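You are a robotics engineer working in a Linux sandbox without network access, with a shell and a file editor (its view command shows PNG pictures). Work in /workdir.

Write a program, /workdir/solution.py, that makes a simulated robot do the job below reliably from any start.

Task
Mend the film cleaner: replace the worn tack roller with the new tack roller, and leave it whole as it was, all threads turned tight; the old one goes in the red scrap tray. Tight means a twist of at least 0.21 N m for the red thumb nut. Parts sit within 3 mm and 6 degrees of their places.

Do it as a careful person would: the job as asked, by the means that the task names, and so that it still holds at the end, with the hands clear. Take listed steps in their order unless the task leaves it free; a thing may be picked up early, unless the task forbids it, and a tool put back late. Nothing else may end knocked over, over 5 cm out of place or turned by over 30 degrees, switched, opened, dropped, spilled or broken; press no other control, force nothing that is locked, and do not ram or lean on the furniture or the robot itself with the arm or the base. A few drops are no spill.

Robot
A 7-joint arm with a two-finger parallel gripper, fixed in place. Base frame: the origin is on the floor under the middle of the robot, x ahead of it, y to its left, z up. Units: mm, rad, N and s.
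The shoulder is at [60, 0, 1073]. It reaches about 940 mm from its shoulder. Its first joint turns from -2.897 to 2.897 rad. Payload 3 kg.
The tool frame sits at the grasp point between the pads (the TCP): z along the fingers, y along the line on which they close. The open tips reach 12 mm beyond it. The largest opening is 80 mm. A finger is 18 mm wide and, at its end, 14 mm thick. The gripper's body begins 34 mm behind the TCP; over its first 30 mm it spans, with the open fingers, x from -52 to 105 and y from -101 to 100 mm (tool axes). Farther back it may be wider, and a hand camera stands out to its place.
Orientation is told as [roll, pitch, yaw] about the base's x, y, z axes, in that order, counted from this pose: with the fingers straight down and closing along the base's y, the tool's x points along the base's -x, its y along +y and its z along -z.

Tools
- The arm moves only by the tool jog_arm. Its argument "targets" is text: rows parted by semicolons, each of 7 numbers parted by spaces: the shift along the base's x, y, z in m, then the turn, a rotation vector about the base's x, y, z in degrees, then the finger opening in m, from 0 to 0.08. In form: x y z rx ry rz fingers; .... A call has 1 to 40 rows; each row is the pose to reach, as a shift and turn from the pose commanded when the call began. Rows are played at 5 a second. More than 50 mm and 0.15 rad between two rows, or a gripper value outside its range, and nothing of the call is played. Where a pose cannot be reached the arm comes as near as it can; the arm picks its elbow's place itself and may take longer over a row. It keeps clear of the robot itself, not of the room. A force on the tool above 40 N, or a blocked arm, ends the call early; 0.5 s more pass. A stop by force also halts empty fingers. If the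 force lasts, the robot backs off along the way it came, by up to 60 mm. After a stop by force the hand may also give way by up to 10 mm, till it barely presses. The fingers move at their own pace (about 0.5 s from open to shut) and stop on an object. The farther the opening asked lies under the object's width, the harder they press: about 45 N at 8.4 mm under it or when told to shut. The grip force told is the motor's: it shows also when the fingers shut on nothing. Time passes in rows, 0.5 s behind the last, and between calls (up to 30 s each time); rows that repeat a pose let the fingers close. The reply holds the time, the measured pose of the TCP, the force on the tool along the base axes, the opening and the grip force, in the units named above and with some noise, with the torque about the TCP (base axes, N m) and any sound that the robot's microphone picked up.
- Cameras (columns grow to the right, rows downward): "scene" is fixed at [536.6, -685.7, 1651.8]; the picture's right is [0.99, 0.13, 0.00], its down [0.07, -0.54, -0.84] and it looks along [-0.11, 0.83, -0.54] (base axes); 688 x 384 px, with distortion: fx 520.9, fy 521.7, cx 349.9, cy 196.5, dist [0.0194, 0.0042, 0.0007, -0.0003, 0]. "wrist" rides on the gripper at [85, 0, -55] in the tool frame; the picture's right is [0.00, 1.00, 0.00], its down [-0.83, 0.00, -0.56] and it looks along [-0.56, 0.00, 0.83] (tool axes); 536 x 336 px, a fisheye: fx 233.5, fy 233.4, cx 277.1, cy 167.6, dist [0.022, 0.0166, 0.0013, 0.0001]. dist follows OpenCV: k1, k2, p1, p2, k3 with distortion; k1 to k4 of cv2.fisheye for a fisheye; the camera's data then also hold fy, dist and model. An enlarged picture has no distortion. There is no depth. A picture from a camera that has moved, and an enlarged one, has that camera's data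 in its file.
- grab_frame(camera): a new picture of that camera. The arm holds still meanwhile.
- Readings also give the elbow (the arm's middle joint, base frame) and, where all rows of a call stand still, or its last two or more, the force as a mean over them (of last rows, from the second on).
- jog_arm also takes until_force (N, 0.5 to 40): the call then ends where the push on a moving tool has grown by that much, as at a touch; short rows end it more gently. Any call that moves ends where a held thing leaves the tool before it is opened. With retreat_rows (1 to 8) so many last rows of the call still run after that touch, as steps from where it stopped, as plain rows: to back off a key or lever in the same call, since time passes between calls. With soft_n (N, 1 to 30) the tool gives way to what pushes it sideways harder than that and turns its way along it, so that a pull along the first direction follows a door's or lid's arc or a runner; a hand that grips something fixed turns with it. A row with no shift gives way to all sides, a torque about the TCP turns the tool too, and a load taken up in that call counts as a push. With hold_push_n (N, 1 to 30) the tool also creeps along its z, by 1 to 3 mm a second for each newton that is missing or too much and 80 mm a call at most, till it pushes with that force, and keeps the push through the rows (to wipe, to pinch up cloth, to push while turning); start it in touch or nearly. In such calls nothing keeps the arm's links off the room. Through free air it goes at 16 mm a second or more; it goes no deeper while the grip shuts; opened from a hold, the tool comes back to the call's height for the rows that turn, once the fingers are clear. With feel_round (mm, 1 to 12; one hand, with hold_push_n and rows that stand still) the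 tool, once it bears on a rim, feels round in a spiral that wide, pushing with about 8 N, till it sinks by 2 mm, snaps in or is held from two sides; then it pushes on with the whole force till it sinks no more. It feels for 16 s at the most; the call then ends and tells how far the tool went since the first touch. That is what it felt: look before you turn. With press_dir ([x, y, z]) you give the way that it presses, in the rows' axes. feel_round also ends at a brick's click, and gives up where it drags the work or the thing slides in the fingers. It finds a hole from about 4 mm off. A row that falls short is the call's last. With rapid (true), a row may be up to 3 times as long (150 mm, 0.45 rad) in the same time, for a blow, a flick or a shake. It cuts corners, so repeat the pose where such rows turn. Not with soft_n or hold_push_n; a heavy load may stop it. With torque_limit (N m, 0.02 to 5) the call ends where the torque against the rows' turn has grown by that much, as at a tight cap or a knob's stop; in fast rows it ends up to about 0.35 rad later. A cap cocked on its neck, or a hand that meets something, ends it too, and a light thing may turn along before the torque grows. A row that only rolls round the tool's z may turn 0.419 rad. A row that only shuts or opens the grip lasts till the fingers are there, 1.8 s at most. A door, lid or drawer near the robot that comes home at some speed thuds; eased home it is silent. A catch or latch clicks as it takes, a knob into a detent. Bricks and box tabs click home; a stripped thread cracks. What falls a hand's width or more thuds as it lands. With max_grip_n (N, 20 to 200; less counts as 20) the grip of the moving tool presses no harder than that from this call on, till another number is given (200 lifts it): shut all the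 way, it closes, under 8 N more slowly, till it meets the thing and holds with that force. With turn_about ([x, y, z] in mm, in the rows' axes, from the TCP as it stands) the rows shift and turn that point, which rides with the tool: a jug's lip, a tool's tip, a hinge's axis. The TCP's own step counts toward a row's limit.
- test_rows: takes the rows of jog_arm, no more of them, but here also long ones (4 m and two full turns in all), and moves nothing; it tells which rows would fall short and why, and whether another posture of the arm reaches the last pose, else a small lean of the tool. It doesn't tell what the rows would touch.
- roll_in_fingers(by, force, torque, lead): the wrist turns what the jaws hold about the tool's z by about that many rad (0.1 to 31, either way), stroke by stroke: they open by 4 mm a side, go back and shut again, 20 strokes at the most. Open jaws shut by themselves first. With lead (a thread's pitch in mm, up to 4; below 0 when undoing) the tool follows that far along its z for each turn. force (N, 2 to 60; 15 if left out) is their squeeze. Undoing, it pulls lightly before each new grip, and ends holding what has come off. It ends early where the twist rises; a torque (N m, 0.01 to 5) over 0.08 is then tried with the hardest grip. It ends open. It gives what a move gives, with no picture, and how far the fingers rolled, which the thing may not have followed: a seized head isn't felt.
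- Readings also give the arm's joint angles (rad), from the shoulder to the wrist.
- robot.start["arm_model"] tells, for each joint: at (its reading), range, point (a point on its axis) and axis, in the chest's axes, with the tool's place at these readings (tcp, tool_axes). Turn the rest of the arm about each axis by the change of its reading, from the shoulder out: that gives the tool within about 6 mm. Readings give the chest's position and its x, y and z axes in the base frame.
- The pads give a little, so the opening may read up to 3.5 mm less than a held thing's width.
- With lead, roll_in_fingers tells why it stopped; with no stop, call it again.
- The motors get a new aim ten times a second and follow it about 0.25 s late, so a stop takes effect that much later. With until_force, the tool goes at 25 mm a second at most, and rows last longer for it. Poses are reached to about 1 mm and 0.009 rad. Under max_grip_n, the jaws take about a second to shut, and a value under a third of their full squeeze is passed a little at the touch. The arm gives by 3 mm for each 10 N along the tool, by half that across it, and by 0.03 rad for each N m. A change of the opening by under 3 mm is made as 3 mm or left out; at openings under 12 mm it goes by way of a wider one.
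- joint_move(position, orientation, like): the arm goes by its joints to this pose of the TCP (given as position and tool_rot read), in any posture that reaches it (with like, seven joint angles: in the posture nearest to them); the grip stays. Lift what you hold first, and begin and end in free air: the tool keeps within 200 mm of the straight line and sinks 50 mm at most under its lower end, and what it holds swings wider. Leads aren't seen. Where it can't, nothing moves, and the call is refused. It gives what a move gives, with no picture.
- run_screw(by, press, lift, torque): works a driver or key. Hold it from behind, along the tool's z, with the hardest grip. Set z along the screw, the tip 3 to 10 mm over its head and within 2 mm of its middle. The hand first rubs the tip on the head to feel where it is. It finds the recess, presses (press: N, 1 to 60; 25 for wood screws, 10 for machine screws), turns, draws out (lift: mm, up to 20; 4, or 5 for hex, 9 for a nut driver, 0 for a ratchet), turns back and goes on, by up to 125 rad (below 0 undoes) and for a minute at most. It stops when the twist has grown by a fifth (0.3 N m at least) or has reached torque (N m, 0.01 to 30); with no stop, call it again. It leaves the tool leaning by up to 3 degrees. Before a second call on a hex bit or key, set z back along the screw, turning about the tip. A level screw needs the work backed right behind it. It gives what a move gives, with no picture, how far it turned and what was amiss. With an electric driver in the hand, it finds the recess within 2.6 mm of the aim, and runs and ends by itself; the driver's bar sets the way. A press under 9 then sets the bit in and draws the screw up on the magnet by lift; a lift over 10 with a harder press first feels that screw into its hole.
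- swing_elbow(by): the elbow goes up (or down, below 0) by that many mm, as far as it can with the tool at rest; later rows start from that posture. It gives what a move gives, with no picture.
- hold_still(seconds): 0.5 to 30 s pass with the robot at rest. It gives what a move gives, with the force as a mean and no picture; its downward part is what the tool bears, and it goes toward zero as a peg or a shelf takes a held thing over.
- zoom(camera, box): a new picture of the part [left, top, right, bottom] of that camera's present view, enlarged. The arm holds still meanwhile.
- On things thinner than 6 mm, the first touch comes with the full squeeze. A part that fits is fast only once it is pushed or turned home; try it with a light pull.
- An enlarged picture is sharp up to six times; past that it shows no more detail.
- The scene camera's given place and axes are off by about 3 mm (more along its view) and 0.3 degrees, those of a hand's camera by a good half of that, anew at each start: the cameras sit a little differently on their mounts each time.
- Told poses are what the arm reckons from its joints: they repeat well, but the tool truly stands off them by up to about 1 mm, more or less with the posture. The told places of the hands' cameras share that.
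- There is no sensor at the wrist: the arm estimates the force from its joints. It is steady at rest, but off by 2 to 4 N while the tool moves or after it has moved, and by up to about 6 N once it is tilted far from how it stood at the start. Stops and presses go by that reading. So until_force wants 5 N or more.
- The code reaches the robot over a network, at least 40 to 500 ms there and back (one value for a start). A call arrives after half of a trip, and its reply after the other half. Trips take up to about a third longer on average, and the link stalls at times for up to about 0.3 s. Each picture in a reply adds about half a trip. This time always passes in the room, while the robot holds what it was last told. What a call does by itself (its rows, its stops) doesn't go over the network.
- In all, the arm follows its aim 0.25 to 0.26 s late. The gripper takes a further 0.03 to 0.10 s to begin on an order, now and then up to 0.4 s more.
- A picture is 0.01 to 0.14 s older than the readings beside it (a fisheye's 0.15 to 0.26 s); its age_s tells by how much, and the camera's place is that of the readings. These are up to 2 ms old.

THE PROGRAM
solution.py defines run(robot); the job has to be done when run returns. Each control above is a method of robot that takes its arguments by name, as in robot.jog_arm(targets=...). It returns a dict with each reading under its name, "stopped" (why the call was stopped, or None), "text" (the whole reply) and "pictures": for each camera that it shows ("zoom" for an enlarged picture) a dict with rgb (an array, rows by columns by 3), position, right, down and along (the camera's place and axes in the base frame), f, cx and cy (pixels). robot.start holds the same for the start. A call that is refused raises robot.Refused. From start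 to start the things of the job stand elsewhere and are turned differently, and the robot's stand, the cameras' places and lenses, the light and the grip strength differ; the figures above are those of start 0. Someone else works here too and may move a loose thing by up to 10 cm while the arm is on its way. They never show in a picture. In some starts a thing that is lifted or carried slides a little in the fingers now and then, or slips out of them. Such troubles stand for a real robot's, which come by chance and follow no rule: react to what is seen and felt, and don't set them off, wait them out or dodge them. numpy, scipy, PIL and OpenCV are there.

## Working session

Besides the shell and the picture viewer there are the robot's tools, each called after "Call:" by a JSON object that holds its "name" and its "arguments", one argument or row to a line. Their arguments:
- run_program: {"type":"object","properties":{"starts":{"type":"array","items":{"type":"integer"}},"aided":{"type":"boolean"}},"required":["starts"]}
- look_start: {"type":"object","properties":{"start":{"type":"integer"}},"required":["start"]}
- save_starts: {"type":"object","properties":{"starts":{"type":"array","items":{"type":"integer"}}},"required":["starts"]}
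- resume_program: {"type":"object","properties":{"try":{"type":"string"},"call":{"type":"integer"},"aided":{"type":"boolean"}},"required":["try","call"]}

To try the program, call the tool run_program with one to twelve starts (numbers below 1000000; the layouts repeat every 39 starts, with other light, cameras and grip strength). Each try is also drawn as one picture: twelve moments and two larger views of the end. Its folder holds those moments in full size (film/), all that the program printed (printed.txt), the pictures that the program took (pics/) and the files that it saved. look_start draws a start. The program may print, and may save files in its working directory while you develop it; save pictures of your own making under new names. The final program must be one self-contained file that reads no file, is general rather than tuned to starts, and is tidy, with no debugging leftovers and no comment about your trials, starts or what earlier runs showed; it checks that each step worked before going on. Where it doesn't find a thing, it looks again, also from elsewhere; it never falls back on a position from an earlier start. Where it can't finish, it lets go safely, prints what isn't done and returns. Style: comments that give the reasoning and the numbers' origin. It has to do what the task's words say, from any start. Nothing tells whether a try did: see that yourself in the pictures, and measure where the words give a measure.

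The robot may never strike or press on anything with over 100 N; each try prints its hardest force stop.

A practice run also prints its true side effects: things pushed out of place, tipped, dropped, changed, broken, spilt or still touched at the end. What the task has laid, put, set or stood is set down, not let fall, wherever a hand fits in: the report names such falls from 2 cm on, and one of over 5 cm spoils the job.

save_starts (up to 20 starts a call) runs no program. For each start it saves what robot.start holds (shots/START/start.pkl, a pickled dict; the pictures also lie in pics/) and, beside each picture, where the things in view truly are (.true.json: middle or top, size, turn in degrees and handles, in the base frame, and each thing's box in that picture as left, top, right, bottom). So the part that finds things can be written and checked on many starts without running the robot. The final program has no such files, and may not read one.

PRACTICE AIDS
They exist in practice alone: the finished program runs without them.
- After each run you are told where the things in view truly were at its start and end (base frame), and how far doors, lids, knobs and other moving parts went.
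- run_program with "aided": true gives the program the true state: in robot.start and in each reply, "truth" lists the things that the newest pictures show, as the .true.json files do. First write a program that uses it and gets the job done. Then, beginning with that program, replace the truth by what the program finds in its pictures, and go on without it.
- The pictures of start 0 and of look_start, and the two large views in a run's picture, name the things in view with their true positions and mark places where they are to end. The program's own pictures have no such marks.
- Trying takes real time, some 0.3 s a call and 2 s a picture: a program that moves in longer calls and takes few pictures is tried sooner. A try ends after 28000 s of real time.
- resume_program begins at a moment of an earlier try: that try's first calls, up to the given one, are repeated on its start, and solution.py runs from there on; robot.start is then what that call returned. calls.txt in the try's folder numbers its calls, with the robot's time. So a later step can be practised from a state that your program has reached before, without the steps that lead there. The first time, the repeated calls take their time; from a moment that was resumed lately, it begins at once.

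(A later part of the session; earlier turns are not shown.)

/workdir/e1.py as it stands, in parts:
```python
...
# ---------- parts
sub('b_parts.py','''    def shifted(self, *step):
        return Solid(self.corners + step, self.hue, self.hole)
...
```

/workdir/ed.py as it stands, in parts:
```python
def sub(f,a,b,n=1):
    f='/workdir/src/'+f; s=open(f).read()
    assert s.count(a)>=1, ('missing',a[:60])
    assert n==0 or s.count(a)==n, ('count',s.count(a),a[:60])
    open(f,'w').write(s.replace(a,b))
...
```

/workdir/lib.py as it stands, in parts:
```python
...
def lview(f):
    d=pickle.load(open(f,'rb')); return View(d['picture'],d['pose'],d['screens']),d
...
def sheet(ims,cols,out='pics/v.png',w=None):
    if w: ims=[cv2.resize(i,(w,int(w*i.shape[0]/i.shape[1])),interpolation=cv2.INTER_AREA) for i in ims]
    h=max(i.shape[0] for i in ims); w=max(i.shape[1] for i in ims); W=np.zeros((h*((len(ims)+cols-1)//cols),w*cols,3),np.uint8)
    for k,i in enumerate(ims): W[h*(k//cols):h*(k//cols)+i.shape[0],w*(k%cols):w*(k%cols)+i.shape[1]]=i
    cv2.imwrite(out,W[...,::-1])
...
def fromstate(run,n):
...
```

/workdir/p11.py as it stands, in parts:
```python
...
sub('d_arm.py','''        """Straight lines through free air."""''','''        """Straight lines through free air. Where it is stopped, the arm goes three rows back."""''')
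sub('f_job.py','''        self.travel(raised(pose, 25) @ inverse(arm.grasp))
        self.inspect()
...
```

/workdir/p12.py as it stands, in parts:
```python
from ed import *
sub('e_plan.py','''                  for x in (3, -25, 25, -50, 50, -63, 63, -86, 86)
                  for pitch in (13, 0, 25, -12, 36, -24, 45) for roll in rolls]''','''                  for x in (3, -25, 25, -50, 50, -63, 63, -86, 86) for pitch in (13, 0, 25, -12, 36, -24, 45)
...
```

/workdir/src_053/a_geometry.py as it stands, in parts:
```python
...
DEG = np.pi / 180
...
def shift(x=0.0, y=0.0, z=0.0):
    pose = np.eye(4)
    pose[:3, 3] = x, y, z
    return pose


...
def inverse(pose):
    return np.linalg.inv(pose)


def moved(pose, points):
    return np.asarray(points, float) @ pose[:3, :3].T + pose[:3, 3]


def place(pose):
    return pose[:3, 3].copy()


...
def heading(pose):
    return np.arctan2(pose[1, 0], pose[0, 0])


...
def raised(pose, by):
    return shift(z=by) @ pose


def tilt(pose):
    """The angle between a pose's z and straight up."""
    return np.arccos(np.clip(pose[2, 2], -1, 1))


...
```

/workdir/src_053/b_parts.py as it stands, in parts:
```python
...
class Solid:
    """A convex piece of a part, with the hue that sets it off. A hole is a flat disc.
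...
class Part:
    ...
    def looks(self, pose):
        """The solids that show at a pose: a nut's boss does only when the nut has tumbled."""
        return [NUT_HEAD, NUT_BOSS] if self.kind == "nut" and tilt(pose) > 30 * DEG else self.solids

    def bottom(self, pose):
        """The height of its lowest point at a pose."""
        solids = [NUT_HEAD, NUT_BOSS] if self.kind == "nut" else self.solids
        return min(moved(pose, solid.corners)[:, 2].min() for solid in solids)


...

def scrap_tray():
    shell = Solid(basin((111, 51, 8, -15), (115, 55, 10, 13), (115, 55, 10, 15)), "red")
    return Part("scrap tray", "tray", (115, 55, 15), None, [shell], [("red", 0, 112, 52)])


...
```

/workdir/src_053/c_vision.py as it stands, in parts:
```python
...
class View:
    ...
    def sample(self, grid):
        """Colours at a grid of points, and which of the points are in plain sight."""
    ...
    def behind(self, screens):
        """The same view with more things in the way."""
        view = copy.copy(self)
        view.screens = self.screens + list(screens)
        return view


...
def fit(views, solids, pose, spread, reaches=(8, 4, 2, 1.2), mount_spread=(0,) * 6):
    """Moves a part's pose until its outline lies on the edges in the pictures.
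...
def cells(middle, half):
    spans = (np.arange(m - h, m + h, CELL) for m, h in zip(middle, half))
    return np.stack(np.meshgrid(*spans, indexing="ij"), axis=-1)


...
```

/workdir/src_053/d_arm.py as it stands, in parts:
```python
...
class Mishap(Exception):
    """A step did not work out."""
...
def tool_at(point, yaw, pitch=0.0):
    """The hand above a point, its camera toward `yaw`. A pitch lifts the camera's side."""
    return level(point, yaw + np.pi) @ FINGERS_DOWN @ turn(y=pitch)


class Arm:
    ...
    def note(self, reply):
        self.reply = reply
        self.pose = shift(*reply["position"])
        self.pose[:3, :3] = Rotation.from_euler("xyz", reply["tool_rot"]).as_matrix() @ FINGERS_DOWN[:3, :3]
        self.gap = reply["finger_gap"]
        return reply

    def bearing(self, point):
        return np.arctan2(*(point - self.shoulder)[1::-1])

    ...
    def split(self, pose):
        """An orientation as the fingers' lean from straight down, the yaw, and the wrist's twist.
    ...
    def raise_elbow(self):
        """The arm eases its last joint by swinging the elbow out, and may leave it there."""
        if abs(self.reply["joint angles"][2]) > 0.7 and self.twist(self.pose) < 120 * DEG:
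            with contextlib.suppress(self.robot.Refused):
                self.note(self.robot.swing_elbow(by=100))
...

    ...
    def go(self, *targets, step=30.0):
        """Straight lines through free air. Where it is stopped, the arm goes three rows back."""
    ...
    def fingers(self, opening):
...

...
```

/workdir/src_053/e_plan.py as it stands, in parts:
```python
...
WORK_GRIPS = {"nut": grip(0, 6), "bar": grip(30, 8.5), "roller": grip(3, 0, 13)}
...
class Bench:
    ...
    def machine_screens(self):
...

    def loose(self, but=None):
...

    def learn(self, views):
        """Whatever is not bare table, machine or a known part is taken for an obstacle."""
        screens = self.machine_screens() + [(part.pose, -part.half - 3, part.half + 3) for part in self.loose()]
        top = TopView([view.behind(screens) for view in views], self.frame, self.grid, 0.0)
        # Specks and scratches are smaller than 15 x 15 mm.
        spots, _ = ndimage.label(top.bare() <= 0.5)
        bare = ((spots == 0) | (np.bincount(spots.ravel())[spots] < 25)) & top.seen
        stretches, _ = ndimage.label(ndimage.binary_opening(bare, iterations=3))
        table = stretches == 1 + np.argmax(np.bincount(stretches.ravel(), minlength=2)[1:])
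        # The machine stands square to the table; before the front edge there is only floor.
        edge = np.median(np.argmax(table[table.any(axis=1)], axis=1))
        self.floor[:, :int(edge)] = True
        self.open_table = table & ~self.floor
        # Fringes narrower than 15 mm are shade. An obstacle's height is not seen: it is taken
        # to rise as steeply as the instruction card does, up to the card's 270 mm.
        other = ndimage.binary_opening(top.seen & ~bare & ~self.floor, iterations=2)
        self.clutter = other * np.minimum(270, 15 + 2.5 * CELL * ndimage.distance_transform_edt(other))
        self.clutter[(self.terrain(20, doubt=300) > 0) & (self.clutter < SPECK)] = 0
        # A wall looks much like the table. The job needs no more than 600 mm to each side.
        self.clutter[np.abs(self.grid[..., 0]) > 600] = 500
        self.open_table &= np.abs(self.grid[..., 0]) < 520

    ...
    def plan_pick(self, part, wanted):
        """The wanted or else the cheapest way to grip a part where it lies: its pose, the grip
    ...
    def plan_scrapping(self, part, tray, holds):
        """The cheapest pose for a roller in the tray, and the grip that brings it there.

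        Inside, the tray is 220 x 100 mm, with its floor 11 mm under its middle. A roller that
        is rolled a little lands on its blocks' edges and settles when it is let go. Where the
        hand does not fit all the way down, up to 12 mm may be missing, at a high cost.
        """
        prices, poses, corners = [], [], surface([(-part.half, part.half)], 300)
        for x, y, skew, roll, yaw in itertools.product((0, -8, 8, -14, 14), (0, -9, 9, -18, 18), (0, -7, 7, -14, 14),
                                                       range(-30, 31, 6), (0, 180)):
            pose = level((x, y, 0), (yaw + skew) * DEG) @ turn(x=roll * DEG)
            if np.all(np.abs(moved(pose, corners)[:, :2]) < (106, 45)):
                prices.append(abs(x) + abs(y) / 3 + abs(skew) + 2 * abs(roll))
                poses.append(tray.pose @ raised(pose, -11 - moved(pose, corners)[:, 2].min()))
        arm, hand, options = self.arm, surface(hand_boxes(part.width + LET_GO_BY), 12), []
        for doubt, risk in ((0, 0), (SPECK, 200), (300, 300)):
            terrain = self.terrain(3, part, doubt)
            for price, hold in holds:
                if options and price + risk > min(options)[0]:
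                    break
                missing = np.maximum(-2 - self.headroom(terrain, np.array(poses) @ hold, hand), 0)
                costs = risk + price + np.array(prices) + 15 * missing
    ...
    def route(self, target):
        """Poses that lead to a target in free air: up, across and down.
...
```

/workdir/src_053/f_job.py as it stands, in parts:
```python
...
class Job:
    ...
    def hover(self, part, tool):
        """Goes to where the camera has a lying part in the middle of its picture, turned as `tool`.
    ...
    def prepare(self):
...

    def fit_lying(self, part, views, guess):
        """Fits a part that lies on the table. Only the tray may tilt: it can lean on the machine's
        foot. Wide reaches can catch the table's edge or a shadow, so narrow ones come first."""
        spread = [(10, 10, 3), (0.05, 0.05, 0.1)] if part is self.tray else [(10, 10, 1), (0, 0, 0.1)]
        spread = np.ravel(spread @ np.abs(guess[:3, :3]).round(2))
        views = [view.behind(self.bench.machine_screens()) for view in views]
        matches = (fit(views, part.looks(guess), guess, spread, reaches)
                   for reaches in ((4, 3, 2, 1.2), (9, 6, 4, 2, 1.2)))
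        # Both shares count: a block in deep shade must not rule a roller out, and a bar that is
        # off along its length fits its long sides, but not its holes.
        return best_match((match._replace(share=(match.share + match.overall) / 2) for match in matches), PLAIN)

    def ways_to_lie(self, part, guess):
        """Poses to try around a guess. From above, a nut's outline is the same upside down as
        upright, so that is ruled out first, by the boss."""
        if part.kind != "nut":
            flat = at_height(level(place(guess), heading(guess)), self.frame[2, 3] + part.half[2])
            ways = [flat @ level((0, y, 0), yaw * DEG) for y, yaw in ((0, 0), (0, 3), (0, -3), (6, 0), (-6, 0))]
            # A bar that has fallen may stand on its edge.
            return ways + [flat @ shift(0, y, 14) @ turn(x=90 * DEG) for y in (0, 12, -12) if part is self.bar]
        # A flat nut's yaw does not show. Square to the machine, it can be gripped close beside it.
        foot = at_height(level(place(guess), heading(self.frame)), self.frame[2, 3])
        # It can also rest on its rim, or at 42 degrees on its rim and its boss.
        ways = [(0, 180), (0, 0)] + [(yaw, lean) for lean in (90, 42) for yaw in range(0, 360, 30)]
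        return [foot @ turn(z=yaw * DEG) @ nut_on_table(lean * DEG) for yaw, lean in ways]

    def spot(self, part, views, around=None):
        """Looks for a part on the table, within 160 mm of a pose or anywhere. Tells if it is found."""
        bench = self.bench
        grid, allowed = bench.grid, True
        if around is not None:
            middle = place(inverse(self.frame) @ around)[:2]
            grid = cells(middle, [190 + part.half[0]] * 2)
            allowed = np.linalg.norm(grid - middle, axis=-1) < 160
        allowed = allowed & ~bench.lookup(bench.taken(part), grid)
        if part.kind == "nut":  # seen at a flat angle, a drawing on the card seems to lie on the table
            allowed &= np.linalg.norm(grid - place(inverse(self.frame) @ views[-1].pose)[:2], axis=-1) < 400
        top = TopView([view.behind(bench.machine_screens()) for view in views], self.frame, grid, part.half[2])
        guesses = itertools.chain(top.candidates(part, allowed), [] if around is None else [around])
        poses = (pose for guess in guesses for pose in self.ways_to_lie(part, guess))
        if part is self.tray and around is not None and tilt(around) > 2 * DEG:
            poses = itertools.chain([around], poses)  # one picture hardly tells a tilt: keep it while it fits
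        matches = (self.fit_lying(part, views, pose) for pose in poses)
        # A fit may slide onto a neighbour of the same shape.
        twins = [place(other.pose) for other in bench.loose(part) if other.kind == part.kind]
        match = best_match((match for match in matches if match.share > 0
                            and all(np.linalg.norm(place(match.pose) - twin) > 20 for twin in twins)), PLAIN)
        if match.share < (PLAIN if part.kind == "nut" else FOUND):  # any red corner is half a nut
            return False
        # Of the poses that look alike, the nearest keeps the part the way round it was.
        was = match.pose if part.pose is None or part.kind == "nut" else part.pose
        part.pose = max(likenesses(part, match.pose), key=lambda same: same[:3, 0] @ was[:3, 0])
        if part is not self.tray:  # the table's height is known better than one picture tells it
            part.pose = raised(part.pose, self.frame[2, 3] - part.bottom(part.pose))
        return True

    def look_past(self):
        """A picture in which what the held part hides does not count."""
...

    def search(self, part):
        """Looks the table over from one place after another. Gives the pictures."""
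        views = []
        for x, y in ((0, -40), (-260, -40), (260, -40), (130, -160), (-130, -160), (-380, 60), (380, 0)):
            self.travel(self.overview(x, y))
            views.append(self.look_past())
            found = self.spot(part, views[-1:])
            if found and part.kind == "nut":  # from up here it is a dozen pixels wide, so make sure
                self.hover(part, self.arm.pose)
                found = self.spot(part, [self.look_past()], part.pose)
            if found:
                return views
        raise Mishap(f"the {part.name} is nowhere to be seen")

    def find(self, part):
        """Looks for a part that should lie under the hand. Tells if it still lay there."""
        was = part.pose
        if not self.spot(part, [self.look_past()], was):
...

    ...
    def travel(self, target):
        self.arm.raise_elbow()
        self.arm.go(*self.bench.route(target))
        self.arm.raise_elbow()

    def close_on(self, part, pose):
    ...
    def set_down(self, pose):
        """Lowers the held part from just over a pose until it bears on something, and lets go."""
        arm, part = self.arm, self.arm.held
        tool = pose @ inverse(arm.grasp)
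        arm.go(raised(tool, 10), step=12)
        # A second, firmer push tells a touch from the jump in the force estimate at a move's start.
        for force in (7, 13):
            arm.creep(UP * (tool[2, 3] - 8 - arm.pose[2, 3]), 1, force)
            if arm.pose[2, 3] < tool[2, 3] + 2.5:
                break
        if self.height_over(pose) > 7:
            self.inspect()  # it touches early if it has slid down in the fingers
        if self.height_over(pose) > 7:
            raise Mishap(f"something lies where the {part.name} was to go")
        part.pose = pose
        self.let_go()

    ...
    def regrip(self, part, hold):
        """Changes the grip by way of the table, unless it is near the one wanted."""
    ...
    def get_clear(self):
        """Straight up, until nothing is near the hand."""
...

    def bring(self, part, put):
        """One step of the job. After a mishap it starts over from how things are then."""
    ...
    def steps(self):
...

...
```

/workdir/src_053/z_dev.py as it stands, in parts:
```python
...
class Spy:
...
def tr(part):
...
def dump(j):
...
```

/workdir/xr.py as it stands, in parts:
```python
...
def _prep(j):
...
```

```bash
cd /workdir; python - <<'E'
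import glob,re
for f in sorted(glob.glob('runs/0[2-5]*/log.txt')):
    L=open(f).read().split('\n'); last=None
    for i,l in enumerate(L):
        if 'nut is not in the fingers' in l and (last is None or i-last>3):
            last=i
            stop=[x for x in L[max(i-3,0):i] if ' > ' in x]; rt=[x for x in L[max(i-8,0):i] if 'route' in x]; pk=[x for x in L[max(i-12,0):i] if 'close_on' in x]
            z=re.search(r' z ([\d.]+)',stop[-1]).group(1) if stop else '?'
            row=re.search(r'row (\d+)',stop[-1]).group(1) if stop and 'row' in stop[-1] else '?'
            end=[x for x in L[i:i+60] if ('spot' in x and 'nut True' in x) or ('on_machine' in x and 'False' not in x)]
            g=lambda x:re.search(r'\((\S+ \S+ \S+)\|r\S+ p(\S+)',x).groups() if x else None
            print(f.split('/')[1],l.split('!!')[1].split(' is not')[0][:32],'row',row,'z',z,'from',g(pk[-1]) if pk else None,'to',g(rt[-1]) if rt else None,'->',g(end[0]) if end else 'LOST')
E
cat src/c_vision.py
```

```text
022_start7  park the right thumb nut row 14 z 787.2 from ('111.8 -0.3 159.1', '-0.6') to ('180.0 -134.7 42.5', '-0.6') -> ('181.4 -132.5 8.4', '0.0')
023_start27  park the left thumb nut row 38 z 789.3 from ('-111.8 0.5 155.7', '-0.6') to ('-100.0 -167.1 42.4', '-0.6') -> ('-94.1 -166.0 8.4', '0.0')
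023_start31  park the right thumb nut row 33 z 783.2 from ('111.8 0.1 153.8', '0.2') to ('200.0 -121.4 40.3', '0.2') -> ('201.8 -121.5 8.3', '0.0')
023_start47  park the right thumb nut row 31 z 822.8 from ('111.6 -0.7 155.4', '-0.8') to ('109.4 -150.7 42.0', '-0.8') -> ('109.7 -151.2 8.3', '0.0')
023_start7  park the right thumb nut row 32 z 841.0 from ('111.8 0.2 159.6', '-1.1') to ('155.3 -151.1 46.1', '-1.1') -> ('206.9 -120.4 8.6', '0.0')
029_start120  screw_on the right thumb nut row 8 z 916.3 from ('103.7 -150.2 15.0', '0.1') to ('112.1 -0.1 161.9', '0.1') -> ('77.4 -197.3 8.3', '0.0')
029_start132  park the left thumb nut row 22 z 919.5 from ('-111.8 -0.7 155.2', '0.2') to ('-105.5 -165.0 38.7', '0.0') -> ('-108.6 -127.2 8.3', '0.0')
030_start132  park the left thumb nut row 35 z 816.2 from ('-111.9 -0.7 156.6', '0.1') to ('-105.4 -165.0 39.9', '0.0') -> ('-104.1 -163.8 8.4', '0.0')
030_start132  screw_on the left thumb nut row 5 z 855.1 from ('-105.8 -164.4 14.3', '0.0') to ('-111.9 -0.0 161.6', '0.0') -> ('-92.8 -216.6 8.3', '0.0')
031_start206  park the right thumb nut row 29 z 840.6 from ('111.9 -0.3 155.5', '-1.1') to ('149.8 -150.0 39.5', '0.0') -> ('150.0 -151.2 8.3', '0.0')
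033_start301  park the left thumb nut row 38 z 778.0 from ('-111.8 -0.1 153.3', '-0.2') to ('-165.3 -150.0 38.0', '0.0') -> ('-164.3 -147.5 8.5', '0.0')
033_start301  screw_on the left thumb nut row 3 z 790.8 from ('-166.0 -148.7 13.4', '0.0') to ('-112.1 0.1 160.9', '0.0') -> ('-165.5 -149.5 8.5', '0.0')
033_start301  screw_on the left thumb nut row 7 z 904.3 from ('-165.6 -149.4 14.1', '0.3') to ('-111.7 -0.2 161.6', '0.3') -> ('-164.7 -150.8 8.5', '0.0')
040_start413  park the left thumb nut row 25 z 919.6 from ('-112.8 -0.2 153.8', '-0.4') to ('-240.3 -75.0 38.5', '0.0') -> ('-226.0 -65.6 8.5', '0.0')
040_start419  park the left thumb nut row 24 z 919.3 from ('-112.5 0.1 156.0', '0.0') to ('-225.1 -105.0 38.6', '0.0') -> ('-156.1 -57.2 8.5', '0.0')
040_start420  park the left thumb nut row 22 z 920.4 from ('-112.0 -0.0 155.5', '0.1') to ('-105.0 -165.0 39.6', '0.0') -> ('-106.8 -128.6 8.5', '0.0')
047_start441  park the left thumb nut row 17 z 780.4 from ('-111.7 -0.1 157.6', '-0.3') to ('-239.9 -60.1 40.9', '0.0') -> ('-227.7 -58.5 8.5', '0.0')
047_start442  set_down the left thumb nut row 3 z 764.6 from ('-111.8 -0.3 156.7', '0.3') to ('-105.0 -165.5 40.0', '0.0') -> ('-107.1 -206.8 8.5', '0.0')
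047_start449  park the left thumb nut row 12 z 913.6 from ('-112.5 -0.5 156.2', '0.5') to ('-105.0 -165.3 39.4', '-0.0') -> ('-104.0 -163.7 8.5', '0.0')
047_start450  screw_on the left thumb nut row 14 z 920.5 from ('-194.5 -133.9 14.4', '0.0') to ('-112.0 0.0 161.8', '-0.0') -> ('111.9 -165.7 14.6', '90.0')
049_start472  screw_on the left thumb nut row 7 z 903.2 from ('-29.8 -165.8 14.0', '0.3') to ('-111.8 -0.2 161.0', '0.3') -> ('105.1 -163.2 12.3', '42.0')
049_start475  screw_on the left thumb nut row 5 z 846.8 from ('-224.8 -106.4 13.8', '0.0') to ('-112.2 0.1 160.9', '0.0') -> ('-221.4 -110.1 8.5', '0.0')
050_start481  park the right thumb nut row 11 z 907.7 from ('112.7 -1.0 156.8', '-0.8') to ('180.0 -135.3 40.4', '0.0') -> ('199.8 -89.9 8.5', '0.0')
050_start482  screw_on the left thumb nut row 17 z 920.8 from ('-271.2 -90.1 14.1', '-0.2') to ('-112.4 0.2 161.4', '-0.2') -> ('-136.9 -135.9 8.5', '0.0')
050_start544  park the right thumb nut row 15 z 853.6 from ('111.4 -0.2 155.2', '-0.1') to ('45.0 -165.6 39.6', '0.0') -> ('26.8 -159.3 14.6', '90.0')
052_start605  screw_on the left thumb nut row 15 z 919.7 from ('-105.4 -165.1 13.5', '0.1') to ('-111.8 -0.2 161.1', '0.1') -> ('-104.7 -107.7 8.5', '0.0')
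052_start606  park the right thumb nut row 11 z 916.3 from ('111.8 -0.5 156.0', '0.1') to ('105.0 -165.5 39.9', '0.0') -> ('109.3 -165.8 8.5', '0.0')
052_start608  screw_on the left thumb nut row 15 z 920.5 from ('-225.1 -105.7 13.8', '-0.1') to ('-112.1 0.1 161.3', '-0.1') -> LOST
054_start636  park the right thumb nut row 11 z 916.5 from ('111.8 -0.4 158.6', '-0.1') to ('180.0 -138.7 40.1', '0.0') -> LOST
# ======================================================================================
# Seeing
# ======================================================================================

# The hand camera's told seat on the tool; the program measures how far it is off.
MOUNT = np.array([[0, -0.8269, -0.5624, 85], [1, 0, 0, 0], [0, -0.5624, 0.8269, -55], [0, 0, 0, 1.0]])
# Mixes of red, green and blue that are higher on a part than beside it. They are linear,
# so blur does not shift an edge. Red is weighted to be 0 on the yellow bar.
HUES = {"red": (1, -1.3, 0), "not red": (-1, 1.3, 0), "yellow": (0, 1, -1), "blue": (-1, 0, 1),
        "dark": (-0.5, -0.5, -0.5)}


class View:
    """A picture, its camera's pose, and boxes (pose, low, high) that hide things in it."""

    def __init__(self, picture, pose=None, screens=()):
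        self.picture, self.pose, self.screens = picture, pose, list(screens)
        if pose is None:
            self.pose = shift(*picture["position"])
            self.pose[:3, :3] = np.array([picture[name] for name in ("right", "down", "along")]).T
        # The palest third of a picture is table, walls and robot: that is taken for white.
        rgb = picture["rgb"].astype(np.float32)
        pale = rgb.min(axis=-1)
        self.colour = rgb / (np.median(rgb[pale >= np.percentile(pale, 70)], axis=0) + 1)

    def project(self, points):
        """Pixels of points, by OpenCV's lens models; -1 where they are not in the picture."""
        p = self.picture
        x, y, z = np.moveaxis(moved(inverse(self.pose), points), -1, 0)
        if p["model"] == "fisheye":
            across = np.hypot(x, y) + 1e-9
            angle = np.arctan2(across, z)
            scale = angle * np.polyval([*p["dist"][::-1], 1], angle ** 2) / across
            x, y, good = x * scale, y * scale, angle < 62 * DEG  # farther out it is black
        else:
            x, y = x / np.maximum(z, 1), y / np.maximum(z, 1)
            k1, k2, p1, p2, k3 = p["dist"]
            r2 = np.minimum(x * x + y * y, 2)
            scale, good = np.polyval([k3, k2, k1, 1], r2), (z > 1) & (r2 < 2)
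            x, y = (x * scale + 2 * p1 * x * y + p2 * (r2 + 2 * x * x),
                    y * scale + 2 * p2 * x * y + p1 * (r2 + 2 * y * y))
        # cx and cy count from a pixel's corner, OpenCV counts from its middle.
        pixels = np.stack([p["f"] * x + p["cx"], p["fy"] * y + p["cy"]], axis=-1) - 0.5
        good &= ((pixels >= 0) & (pixels <= np.subtract(self.colour.shape[1::-1], 1))).all(axis=-1)
        return np.where(good[..., None], pixels, -1).astype(np.float32)

    def rays(self, pixels):
        """The directions (base frame) in which pixels look."""
        p = self.picture
        lens = np.array([[p["f"], 0, p["cx"]], [0, p["fy"], p["cy"]], [0, 0, 1]])
        undistort = cv2.fisheye.undistortPoints if p["model"] == "fisheye" else cv2.undistortPoints
        flat = undistort(pixels[:, None] + 0.5, lens, np.array(p["dist"], float))[:, 0]
        return unit(np.c_[flat, np.ones(len(flat))] @ self.pose[:3, :3].T)

    def sample(self, grid):
        """Colours at a grid of points, and which of the points are in plain sight."""
        pixels = self.project(grid)
        seen = pixels[..., 0] >= 0
        for pose, low, high in self.screens:
            back = inverse(pose)
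            seen[seen] = ~box_between(moved(back, place(self.pose)), moved(back, grid[seen]), low, high)
        return cv2.remap(self.colour, pixels, None, cv2.INTER_LINEAR), seen

    def behind(self, screens):
        """The same view with more things in the way."""
        view = copy.copy(self)
        view.screens = self.screens + list(screens)
        return view


def outline(solid, eye, count=72):
    """Points on a solid's outline as seen from the eye, with the ways along it and outward."""
    middle = solid.middle
    rays = unit(solid.corners - eye)
    ahead = unit(rays[np.argmax(solid.corners[:, 0])] + rays[np.argmin(solid.corners[:, 0])] + unit(middle - eye))
    flat = rays @ np.linalg.svd(ahead[None])[2][1:].T / np.maximum(rays @ ahead, 0.02)[:, None]
    ring = solid.corners[ConvexHull(flat, qhull_options="QJ").vertices]
    sides = np.roll(ring, -1, axis=0) - ring
    # Long sides get fewer points than their due, so that a part's short ends have their say.
    lengths = np.linalg.norm(sides, axis=1)
    lengths = np.minimum(lengths, np.sqrt(40 * lengths))
    ends = np.cumsum(lengths)
    at = (np.arange(count) + 0.5) / count * ends[-1]
    i = np.searchsorted(ends, at)
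    points = ring[i] + sides[i] * (1 - (ends[i] - at) / lengths[i])[:, None]
    outward = unit(np.cross(sides[i], points - eye))
    outward *= np.sign(np.sum(outward * (points - middle), axis=1))[:, None]
    return points, unit(sides[i]), outward


def find_edges(view, solids, pose, reach):
    """Looks for each solid's outline up to `reach` mm (3 px at least) beside where it should be.

    Gives for each solid: how many outline points are in sight, those at which an edge was
    found, the normals of the planes through the camera in which these edges lie, and the
    width of a pixel there.
    """
    eye = moved(inverse(pose), place(view.pose))
    steps = np.linspace(-1, 1, 41)
    found = []
    for solid in solids:
        points, along, outward = outline(solid, eye)
        pixel = np.linalg.norm(points - eye, axis=1) / view.picture["f"]
        span = np.maximum(reach, 3 * pixel)
        lines = points[:, None] + outward[:, None] * np.outer(span, steps)[..., None]
        colour, seen = view.sample(moved(pose, lines))
        clear = seen[:, 12:29].all(axis=1)
        for other in solids:
            if other is not solid and not other.hole:
                clear &= ~box_between(eye, points, *other.cover)
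        clear &= clear.mean() > 0.2  # scraps of a mostly hidden outline only catch wrong edges
        # The slope is smoothed over about a pixel and scaled to the height of the step.
        blur = max(1.0, 16 * np.median(pixel / span))
        slope = ndimage.gaussian_filter1d(colour, blur, axis=1, order=1, mode="nearest") * blur * 2.5
        if solid.hue == "any":
            fall = np.linalg.norm(slope, axis=-1)
        else:
            fall = slope @ HUES[solid.hue] * (1 if solid.hole else -1)
        fall *= ndimage.minimum_filter1d(seen, 2 * int(2 * blur) + 1, axis=1)
        before, here, after = fall[:, :-2], fall[:, 1:-1], fall[:, 2:]
        peaks = here * (here >= np.maximum(before, after)) * (np.minimum(before, after) > 0)
        best = np.arange(len(points)), np.argmax(np.minimum(peaks, 0.3) * np.exp(-steps[1:-1] ** 2), axis=1)
        good = clear & (peaks[best] > 0.035)  # above the grain
        between = (before - after)[best] / np.minimum(before - 2 * here + after, -1e-9)[best] / 2
        offset = span * (steps[1:-1][best[1]] + between / 20)
        normals = unit(np.cross(along, points + outward * offset[:, None] - eye))
        normals = normals @ (inverse(view.pose) @ pose)[:3, :3].T
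        found.append((clear.sum(), points[good], normals[good], pixel[good]))
    return found


# What a fit gives: the pose, the share of the outline that was found (for the worst solid, and
# for all solids and holes together), and the correction to the camera's seat.
Match = collections.namedtuple("Match", "pose share overall fix")


def fit(views, solids, pose, spread, reaches=(8, 4, 2, 1.2), mount_spread=(0,) * 6):
    """Moves a part's pose until its outline lies on the edges in the pictures.

    `spread` tells how far each of the six freedoms (the part's axes) may be off; with
    `mount_spread` the camera's seat on the hand is fitted too.
    """
    spread = np.r_[spread, mount_spread]
    free = spread > 0

    def state(values):
        step = np.zeros(12)
        step[free] = values * spread[free]
        return pose @ nudge(step[:6]), nudge(step[6:])

    def misses(values, edges):
        """Distances from the edges, in units of their noise: 0.2 mm and a third of a pixel."""
        part, fix = state(values)
        to_cameras = [inverse(view.pose @ fix) @ part for view in views]
        return [[np.sum(moved(to_camera, points) * normals, axis=1) / np.hypot(0.2, 0.35 * pixel)
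                 for _, points, normals, pixel in found] for to_camera, found in zip(to_cameras, edges)]

    def residuals(values, edges, scale):
        """Far misses count less (Cauchy). Neighbouring points err alike, so the spread counts thrice."""
        miss = np.concatenate([*itertools.chain(*misses(values, edges))]) / scale
        return np.r_[np.sign(miss) * scale * np.sqrt(np.log1p(miss ** 2)), np.sqrt(3) * values]

    values = np.zeros(free.sum())
    for reach in reaches:
        part, fix = state(values)
        edges = []
        for view in map(copy.copy, views):
            view.pose = view.pose @ fix
            edges.append(find_edges(view, solids, part, reach))
        values = least_squares(residuals, values, args=(edges, reach), method="lm", max_nfev=150).x
    hits = np.sum([[np.sum(np.abs(miss) < 3) for miss in row] for row in misses(values, edges)], axis=0)
    tried = np.sum([[entry[0] for entry in found] for found in edges], axis=0)
    shares = [hit / n for hit, n, solid in zip(hits, tried, solids) if n and not solid.hole]
    part, fix = state(values)
    return Match(part, min(shares, default=0.0), hits.sum() / max(tried.sum(), 1), fix)


def best_match(matches, good):
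    """The first match with a good share, or else the best one. Later ones are not worked out."""
    best = Match(None, 0.0, 0.0, None)
    for match in matches:
        if match.share > best.share:
            best = match
        if best.share > good:
            break
    return best


def ramp(value, none, full):
    return np.clip((value - none) / (full - none), 0, 1)


def colour_maps(colour):
    """How much each pixel is of each colour, from 0 to 1. Shares of the sum are proof against shade."""
    r, g, b = np.moveaxis(colour, -1, 0)
    total = r + g + b + 0.1
    maps = {"red": ramp((r - np.maximum(g, b)) / total, 0.12, 0.22),
            "yellow": ramp((np.minimum(r, g) - b) / total, 0.14, 0.22),
            "blue": ramp((b - r) / total, 0.2, 0.32)}
    # The light is uneven, so dark and white are what stands out within 17 pixels or cells.
    plain, window = 1 - np.maximum.reduce(list(maps.values())), np.ones((17, 17), np.uint8)
    maps["dark"] = plain * ramp(total / cv2.morphologyEx(total, cv2.MORPH_CLOSE, window), 0.85, 0.6)
    maps["white"] = plain * ramp(total / cv2.morphologyEx(total, cv2.MORPH_OPEN, window), 1.1, 1.3)
    # The worn roller is as grey as the table, but has brown and blue patches.
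    tint = (b - r) / total
    patches = cv2.blur(np.abs(tint - cv2.medianBlur(tint, 5)), (5, 5))
    maps["mottled"] = cv2.erode(plain, window[:3, :3]) * ramp(patches, 0.003, 0.009)
    return maps


def find_machine(view, shoulder):
    """The machine's pose from one picture, or None.

    Each yellow patch is tried as the bar, whose length gives its distance. The bars drawn on
    the instruction card are small, so they come out far beyond the arm's reach.
    """
    yellow = (colour_maps(view.colour)["yellow"] > 0.5).astype(np.uint8)
    _, labels, stats, _ = cv2.connectedComponentsWithStats(yellow)
    best, best_share = None, 0.5
    for label in 1 + np.argsort(-stats[1:, cv2.CC_STAT_AREA])[:8]:
        rays = view.rays(np.argwhere(labels == label)[:, ::-1])
        if len(rays) < 40 or rays[:, 2].max() > -0.1:
            continue
        flat = rays / -rays[:, 2:]
        way = np.linalg.svd(flat - flat.mean(axis=0), full_matrices=False)[2][0]
        first, last = np.percentile(flat @ way, (1, 99))
        middle = flat.mean(axis=0) + way * ((first + last) / 2 - flat.mean(axis=0) @ way)
        middle = place(view.pose) + middle * 250 / (last - first)
        if np.linalg.norm(middle - shoulder) > 1100:
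            continue
        way *= np.sign(np.cross(way, middle - shoulder)[2])
        guess = level(middle - UP * BAR_SEAT, np.arctan2(way[1], way[0]))
        match = fit([view], MACHINE_TOP, guess, (60, 60, 60, 0, 0, 0.1), (14, 10, 6, 3, 2))
        if match.share > best_share:
            best, best_share = match.pose, match.share
    return best


CELL = 3.0  # of all maps of the table


def cells(middle, half):
    spans = (np.arange(m - h, m + h, CELL) for m, h in zip(middle, half))
    return np.stack(np.meshgrid(*spans, indexing="ij"), axis=-1)


class TopView:
    """Pictures laid onto a level plane of the machine's frame. The table's colour is made 1."""

    def __init__(self, views, frame, grid, height):
        self.frame, self.grid, self.height = frame, grid, height
        points = moved(frame, np.dstack([grid, np.full(grid.shape[:2], height)]))
        self.colours, weights = [], []
        for view in views:
            colour, seen = view.sample(points)
            # Steep sight counts most: there things hide the least of the table.
            weight = seen * unit(place(view.pose) - points)[..., 2] ** 8
            # Each picture has its own exposure. Most of the grey under the camera is table.
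            grey = (weight > 0.1 * weight.max()) & (np.ptp(colour, axis=-1) < 0.25 * colour.mean(axis=-1))
            self.colours.append(colour / (np.median(colour[grey], axis=0) if grey.any() else 1))
            weights.append(weight)
        self.seen = np.sum(weights, axis=0) > 1e-5
        self.weights = (weights / (np.sum(weights, axis=0) + 1e-12)).astype(np.float32)

    def bare(self):
        """How much each cell shows the table's own colour, shaded or not, and no edge."""
        votes = 0
        for colour, weight in zip(self.colours, self.weights):
            ratio = np.log(cv2.GaussianBlur(colour, (0, 0), 1) + 0.02)
            light = ratio.mean(axis=-1)
            even = (np.ptp(ratio, axis=-1) < 0.13) & (np.hypot(*np.gradient(light)) < 0.03)
            votes = votes + weight * (even & (light > -0.5) & (light < 0.3))
        return votes

    def candidates(self, part, allowed):
        """Poses in the allowed cells at which the part's marks stand out, the best first."""
        blend = np.einsum("vxy,vxyc->xyc", self.weights, self.colours)
        maps = colour_maps(np.where(self.seen[..., None], blend, 1).astype(np.float32))
        # A part that is half hidden rather goes on out of sight than over bare table.
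        # Blur makes the score peak where a mark lies in the middle of its patch.
        maps = {name: cv2.GaussianBlur(np.where(self.seen, values, 0.25), (0, 0), 1.5) for name, values in maps.items()}
        count = int((np.hypot(*part.half[:2]) + 25) / CELL)
        x, y = np.mgrid[-count:count + 1, -count:count + 1] * CELL
        yaws = [0.0] if part.kind == "nut" else np.arange(0, 180, 5) * DEG
        scores = []
        for yaw in yaws:
            along, across, marks = x * np.cos(yaw) + y * np.sin(yaw), y * np.cos(yaw) - x * np.sin(yaw), []
            for colour, at, length, width in part.marks:
                out = np.maximum(np.abs(along - at) - length, np.abs(across) - width)
                inside, around = out <= 0, (out > 10) & (out < 22)
                kernel = inside / inside.sum() - around / around.sum()
                marks.append(cv2.filter2D(maps[colour], -1, kernel, borderType=cv2.BORDER_CONSTANT))
            scores.append((np.min(marks, axis=0) + np.mean(marks, axis=0)) / 2)
        score, which = np.max(scores, axis=0) * allowed, np.argmax(scores, axis=0)
        for _ in range(4):
            cell = np.unravel_index(np.argmax(score), score.shape)
            if score[cell] < 0.25:
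                return
            yield self.frame @ level((*self.grid[cell], self.height), yaws[which[cell]])
            score[np.linalg.norm(self.grid - self.grid[cell], axis=-1) < 25] = 0
```

```bash
cd /workdir; cat t_drop2.py; python - <<'E'
from ed import *
sub('f_job.py','''        self.arm.raise_elbow()
        self.arm.go(*self.bench.route(target))
        self.arm.raise_elbow()
''','''        """Goes to a pose through free air. With a part it comes down the last 30 mm at 25 mm a
        second: should the part slip, the shut fingers would strike it."""
        arm = self.arm
        arm.raise_elbow()
        *way, over, _ = self.bench.route(target)
        slow = min(30, over[2, 3] - target[2, 3]) if arm.held else 0
        arm.go(*way, over, raised(target, slow))
        if slow > 0:
            arm.go(target, step=5)
        arm.raise_elbow()
''')
sub('f_job.py','arm.go(raised(tool, 10), step=12)','arm.go(raised(tool, 10), step=5)')
E
cat > t_tray.py <<'E'

def _steps2(j):
    def look(part):
        j.nuts[1].seat=None; j.nuts[1].pose=j.frame@shift(245,45,12)
        for yaw in (0,-90):
            j.hover(j.tray, j.frame@tool_at((0,0,0),yaw*DEG)); j.arm.look()
        j.travel(j.frame@tool_at((245,45,70),0)); j.arm.look()
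        j.travel(j.frame@tool_at((245,45,70),0,30*DEG)); j.arm.look()
    j.arm.opening=60; look(None); return []
Job.steps=lambda j: (_prep(j), _steps2(j))[1]
E
./res.sh runs/054_start636 56 1 t_tray.py; sed -n 66,70p runs/054_start636/calls.txt
```

```text
# ---- dev: drop test
def drop_once(job, part, rng, lo, hi):
    arm = job.arm
    job.regrip(part, WORK_GRIPS[part.kind])
    seat = job.over_stud(job.seats[part]) if part.kind == 'nut' else job.frame @ shift(z=STUD_TOP + part.half[2] - 20)
    job.travel(raised(seat, 30) @ inverse(arm.grasp))
    pose = job.bench.plan_parking(part, inverse(arm.grasp), WORK_GRIPS[part.kind])
    rows = []
    for t in job.bench.route(raised(pose, 25) @ inverse(arm.grasp)):
        rows += arm.line(rows[-1] if rows else arm.pose, t)
    far = np.array([np.linalg.norm((place(r) - place(seat))[:2]) for r in rows]); d = rng.uniform(lo, hi)
    k = int(np.argmax(far > min(d, far.max() - 1))); rows = rows[:k + 3][-40:]; k = len(rows) - 3
    start = arm.pose
    txt = "; ".join(" ".join(f"{v:.6f}" for v in (*(place(p) - place(start)) / 1000, *rotvec(p @ inverse(start)) / DEG, (part.width + 8 if i >= k - 1 else 0) / 1000)) for i, p in enumerate(rows))
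    arm.note(arm.robot.jog_arm(targets=txt)); arm.opening = part.width + 8
    part.lost_at, arm.held = arm.pose @ arm.grasp, None
    arm.note(arm.robot.hold_still(seconds=1.5))
    L('DROP', part.name, round(d), uv(rows[k]), 'to', uv(pose))
    job.get_clear()
def run(robot):
    t0 = time.time(); job = Job(Spy(robot)); rng = np.random.default_rng(int(abs(robot.start['position'][0]) * 1000 + robot.start['pictures']['wrist']['rgb'].sum()) % 99991)
    job.prepare()
    for nut in job.nuts: job.bring(nut, job.park)
    order = [job.bar, job.white]
    if rng.random() < 0.5: job.bring(order.pop(0), job.park)
    part = order[0]
    try:
        job.bring(part, lambda p: None)
        for n in range(9):
            if job.arm.reply['t'] > 1300: break
            try: drop_once(job, part, rng, 15, 80)
            except Mishap as e: L('setup failed', e)
            dump(job)
            if part.lost_at is not None:
                job.travel(job.overview(0, -60)); job.arm.look(); L('LANDED', tr(part))
                job.hover(part, job.arm.pose); job.arm.look()
                T = [t for t in _S['truth'][max(_S['truth'])] if t['name'].startswith('yellow' if part is job.bar else 'white')]
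                if T and T[0]['centre'][2] > 740 + part.half[2] + 3: L('LOST'); break
            job.bring(part, lambda p: job.regrip(p, WORK_GRIPS[p.kind])); L('RECOVERED')
    except Mishap as e: L('LOST', e, tr(part))
    L('end; real', int(time.time() - t0))
66 526.8 s grab_frame
67 530.4 s jog_arm
68 532.1 s jog_arm
69 540.6 s jog_arm
70 541.8 s hold_still
```

Call:
{"name": "resume_program", "arguments": {
  "try": "054_start636",
  "call": 68
}}

```text
start 636: the program ran to its end; ended at 578 s after 15 calls; force stops 0; side effects: none; picture: runs/055_start636/film.png
truly, at the start (base frame, mm): new tack roller middle [268.0, 789.0, 758.0], turned 10.0 degrees; white adhesive roll middle [435.0, 527.0, 837.0], turned -45.0 degrees; yellow bridge bar middle [435.0, 527.0, 862.0], turned -45.0 degrees; red thumb nut middle [356.0, 606.0, 877.0], turned -45.0 degrees; red thumb nut middle [514.0, 448.0, 877.0], turned -45.0 degrees; worn tack roller middle [435.0, 527.0, 801.0], turned -45.0 degrees; red scrap tray top [661.0, 343.0, 744.0], turned -45.0 degrees
truly, at the end (base frame, mm):
```

```bash
cd /workdir; python - <<'E'
from lib import *
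fs=sorted(glob.glob('runs/055_start636/v*.pkl')); print(fs)
sheet([cv2.resize(lview(f)[0].picture['rgb'],None,fx=1.5,fy=1.5,interpolation=cv2.INTER_CUBIC) for f in fs],2)
E
```

```text
['runs/055_start636/v0059.pkl', 'runs/055_start636/v0062.pkl', 'runs/055_start636/v0066.pkl', 'runs/055_start636/v0069.pkl']
```

View /workdir/pics/v.png

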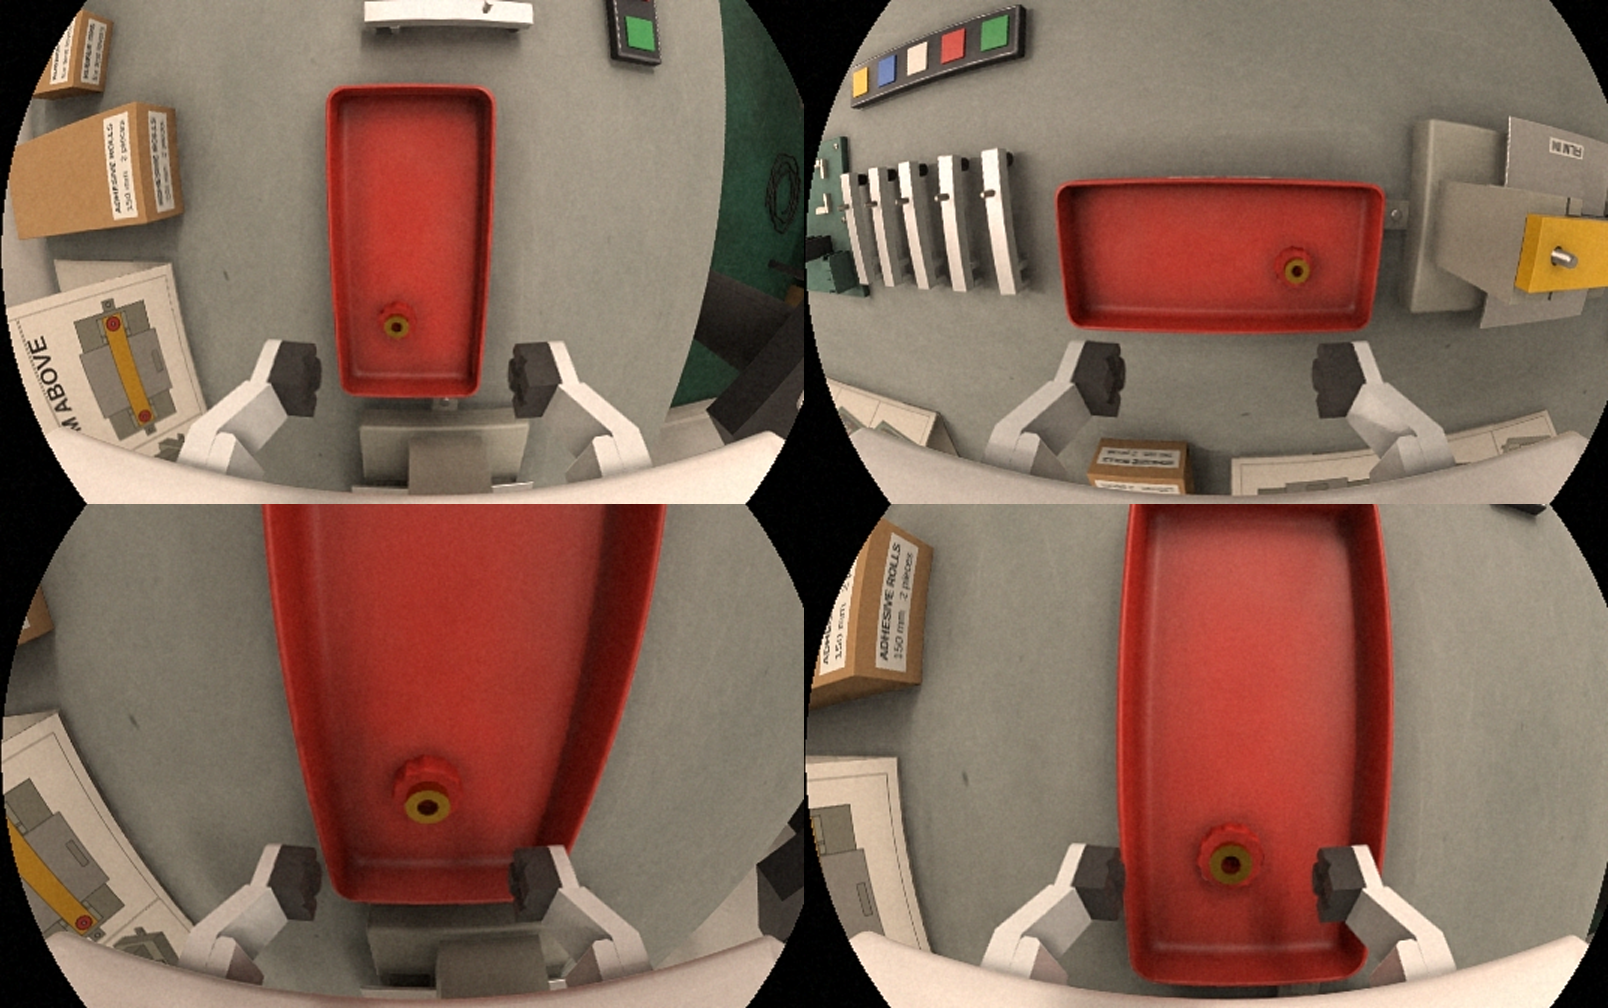

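```bash
cd /workdir; grep -n "11\b" src/e_plan.py src/f_job.py | head; python - <<'E'
from ed import *
sub('b_parts.py','''def scrap_tray():
''','''TRAY_FLOOR, TRAY_INSIDE = -11.0, np.array([110.0, 50.0])  # from the tray's middle


def scrap_tray():
''')
sub('e_plan.py','''        Inside, the tray is 220 x 100 mm, with its floor 11 mm under its middle. A roller that
        is rolled a little lands on its blocks' edges and settles when it is let go. Where the
        hand does not fit all the way down, up to 12 mm may be missing, at a high cost.
''','''        A roller that is rolled a little lands on its blocks' edges and settles when it is let
        go. Where the hand does not fit all the way down, up to 12 mm may be missing, at a high cost.
''')
sub('e_plan.py','< (106, 45)):','< TRAY_INSIDE - (4, 5)):')
sub('e_plan.py','raised(pose, -11 - moved','raised(pose, TRAY_FLOOR - moved')
sub('f_job.py','''    def fit_lying(self, part, views, guess):
''','''    def binned(self, part, pose):
        """Whether a part at this pose has come to lie in the tray."""
        return part is not self.tray and np.all(np.abs(place(inverse(self.tray.pose) @ pose)[:2]) < TRAY_INSIDE)

    def ground(self, part, pose):
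        """The height of what a part at this pose lies on."""
        if self.binned(part, pose):
            return moved(self.tray.pose, (*place(inverse(self.tray.pose) @ pose)[:2], TRAY_FLOOR))[2]
        return self.frame[2, 3]

    def fit_lying(self, part, views, guess):
''')
sub('f_job.py','''        views = [view.behind(self.bench.machine_screens()) for view in views]
        matches = (fit(views, part.looks(guess), guess, spread, reaches)
                   for reaches in ((4, 3, 2, 1.2), (9, 6, 4, 2, 1.2)))
''','''        screens, solids = self.bench.machine_screens(), part.looks(guess)
        if part.kind == "nut" and self.binned(part, guess):  # red on red shows only by its shading
            solids = [Solid(solid.corners, solid.hue.replace("red", "any"), solid.hole) for solid in solids]
            screens.append(self.worn.screen())
        views = [view.behind(screens) for view in views]
        matches = (fit(views, solids, guess, spread, reaches) for reaches in ((4, 3, 2, 1.2), (9, 6, 4, 2, 1.2)))
''')
sub('f_job.py','heading(guess)), self.frame[2, 3] + part.half[2])','heading(guess)), self.ground(part, guess) + part.half[2])')
sub('f_job.py','heading(self.frame)), self.frame[2, 3])','heading(self.frame)), self.ground(part, guess))')
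sub('f_job.py','''    def spot(self, part, views, around=None):
''','''    def blots(self, view):
        """The darkest places on the tray's floor. A nut there has a hole, a boss and a shadow."""
        grid = cells((0, 0), TRAY_INSIDE - 10)
        points = moved(self.tray.pose, np.dstack([grid, np.zeros(grid.shape[:2])]))
        colour, seen = view.behind([self.worn.screen()]).sample(points)
        dark = cv2.morphologyEx(colour[..., 0], cv2.MORPH_BLACKHAT, np.ones((9, 9), np.uint8))
        score = cv2.GaussianBlur(dark * ndimage.binary_erosion(seen, border_value=1), (0, 0), 2.5)
        for _ in range(3):
            cell = np.unravel_index(np.argmax(score), score.shape)
            yield shift(*points[cell])
            score[np.linalg.norm(grid - grid[cell], axis=-1) < 12] = 0

    def spot(self, part, views, around=None):
''')
sub('f_job.py','''        poses = (pose for guess in guesses''','''        if part.kind == "nut" and around is not None and self.binned(part, around):
            guesses = itertools.chain(guesses, self.blots(views[-1]))
        poses = (pose for guess in guesses''')
sub('f_job.py','raised(part.pose, self.frame[2, 3] - part.bottom(part.pose))','raised(part.pose, self.ground(part, part.pose) - part.bottom(part.pose))')
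sub('f_job.py','''            if found:
                return views
        raise Mishap(f"the {part.name} is nowhere''','''            if found:
                return views
        if part.kind == "nut":  # it may have bounced into the tray
            self.hover(self.tray, self.arm.pose)
            if self.find(self.tray) and self.spot(part, [self.look_past()], self.tray.pose):
                return views
        raise Mishap(f"the {part.name} is nowhere''')
sub('b_parts.py','''    def bottom(self, pose):''','''    def screen(self):
        """The box that hides what lies behind it, with 3 mm to spare."""
        return self.pose, -self.half - 3, self.half + 3

    def bottom(self, pose):''')
sub('e_plan.py','[(part.pose, -part.half - 3, part.half + 3) for part in self.loose()]','[part.screen() for part in self.loose()]')
E
cat > t_tray2.py <<'E'

# ---- dev: nuts dropped into the tray
def run(robot):
    t0 = time.time(); job = Job(Spy(robot)); arm = job.arm
    rng = np.random.default_rng(int(abs(robot.start['position'][0]) * 1000 + robot.start['pictures']['wrist']['rgb'].sum()) % 99991)
    job.prepare(); nut = job.nuts[1]
    if rng.random() < 0.4:
        for name, part, put in job.steps()[:5]: job.bring(part, put)
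    try:
        for n in range(7):
            job.bring(nut, lambda p: job.regrip(p, WORK_GRIPS['nut'])); L('READY')
            if arm.reply['t'] > 2200 or n == 6: break
            p = moved(job.tray.pose, (rng.uniform(-70, 70), rng.uniform(-25, 25) if job.worn.seat is not None else rng.choice((-33, 33)), rng.uniform(40, 75)))
            pitch = rng.choice((0, 0, 30, 45, 60, -25))
            job.travel(tool_at(p, arm.bearing(p) - 135 * DEG, pitch * DEG))
            nut.lost_at, arm.held = arm.pose @ arm.grasp, None
            arm.fingers(60); arm.note(arm.robot.hold_still(seconds=1.5)); job.get_clear()
            job.hover(job.tray, arm.pose); arm.look(); dump(job); L('DROP', pitch, tr(nut))
    except Mishap as e: L('LOST', e, tr(nut))
    L('end; real', int(time.time() - t0))
E
./build.sh t_tray2.py; awk 'length>120' src/[a-f]_*.py
cat > r3.py <<'E'
from lib import *
j=fromstate('runs/054_start636',56); nut=j.nuts[1]; nut.seat=None
for n in (59,62,66,69):
    v,d=lview(f'runs/055_start636/v{n:04d}.pkl')
    print([place(inverse(j.frame)@b) for b in j.blots(v)])
    nut.pose=None
    print(j.spot(nut,[v],j.tray.pose), nut.pose is not None and (place(inverse(j.frame)@nut.pose),tilt(nut.pose)/DEG, j.fit_lying(nut,[v],nut.pose)[1:3]))
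pl=j.bench.plan_pick(nut,WORK_GRIPS['nut']); print(pl and (inverse(j.frame)@pl[0]@pl[1],pl[2]))
E
time python r3.py
```

```text
src/e_plan.py:253:        Inside, the tray is 220 x 100 mm, with its floor 11 mm under its middle. A roller that
src/e_plan.py:263:                poses.append(tray.pose @ raised(pose, -11 - moved(pose, corners)[:, 2].min()))
src/f_job.py:223:        slides = [shift(x, 0, z) for x, z in ((0, 0), (-5, 0), (5, 0), (0, 5), (0, -5), (-11, 0), (11, 0))]
[array([388.62, -12.94,  13.17]), array([232.33,  43.21,  15.51]), array([190.64, -14.01,  15.73])]
False False
[array([388.62, -12.94,  13.17]), array([388.2 ,  65.06,  13.62]), array([388.56,  -0.94,  13.23])]
False False
[array([235.63, -13.77,  15.14]), array([247.63, -13.7 ,  14.99]), array([268.63, -13.59,  14.72])]
True (array([324.88,  41.51,  15.66]), np.float64(42.06190301356531), (np.float64(0.6142857142857143), np.float64(0.6142857142857143)))
[array([388.62, -12.94,  13.17]), array([232.35,  40.21,  15.5 ]), array([388.56,  -0.94,  13.23])]
True (array([234.71,  39.9 ,  12.97]), np.float64(180.0), (np.float64(0.90625), np.float64(0.9097222222222222)))
(array([[  0.52,  -0.84,  -0.14, 234.71],
       [ -0.81,  -0.54,   0.22,  39.9 ],
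       [ -0.26,  -0.  ,  -0.97,  20.97],
       [  0.  ,   0.  ,   0.  ,   1.  ]]), 39.2)
real	1m22.067s
user	1m22.091s
sys	0m0.132s
```

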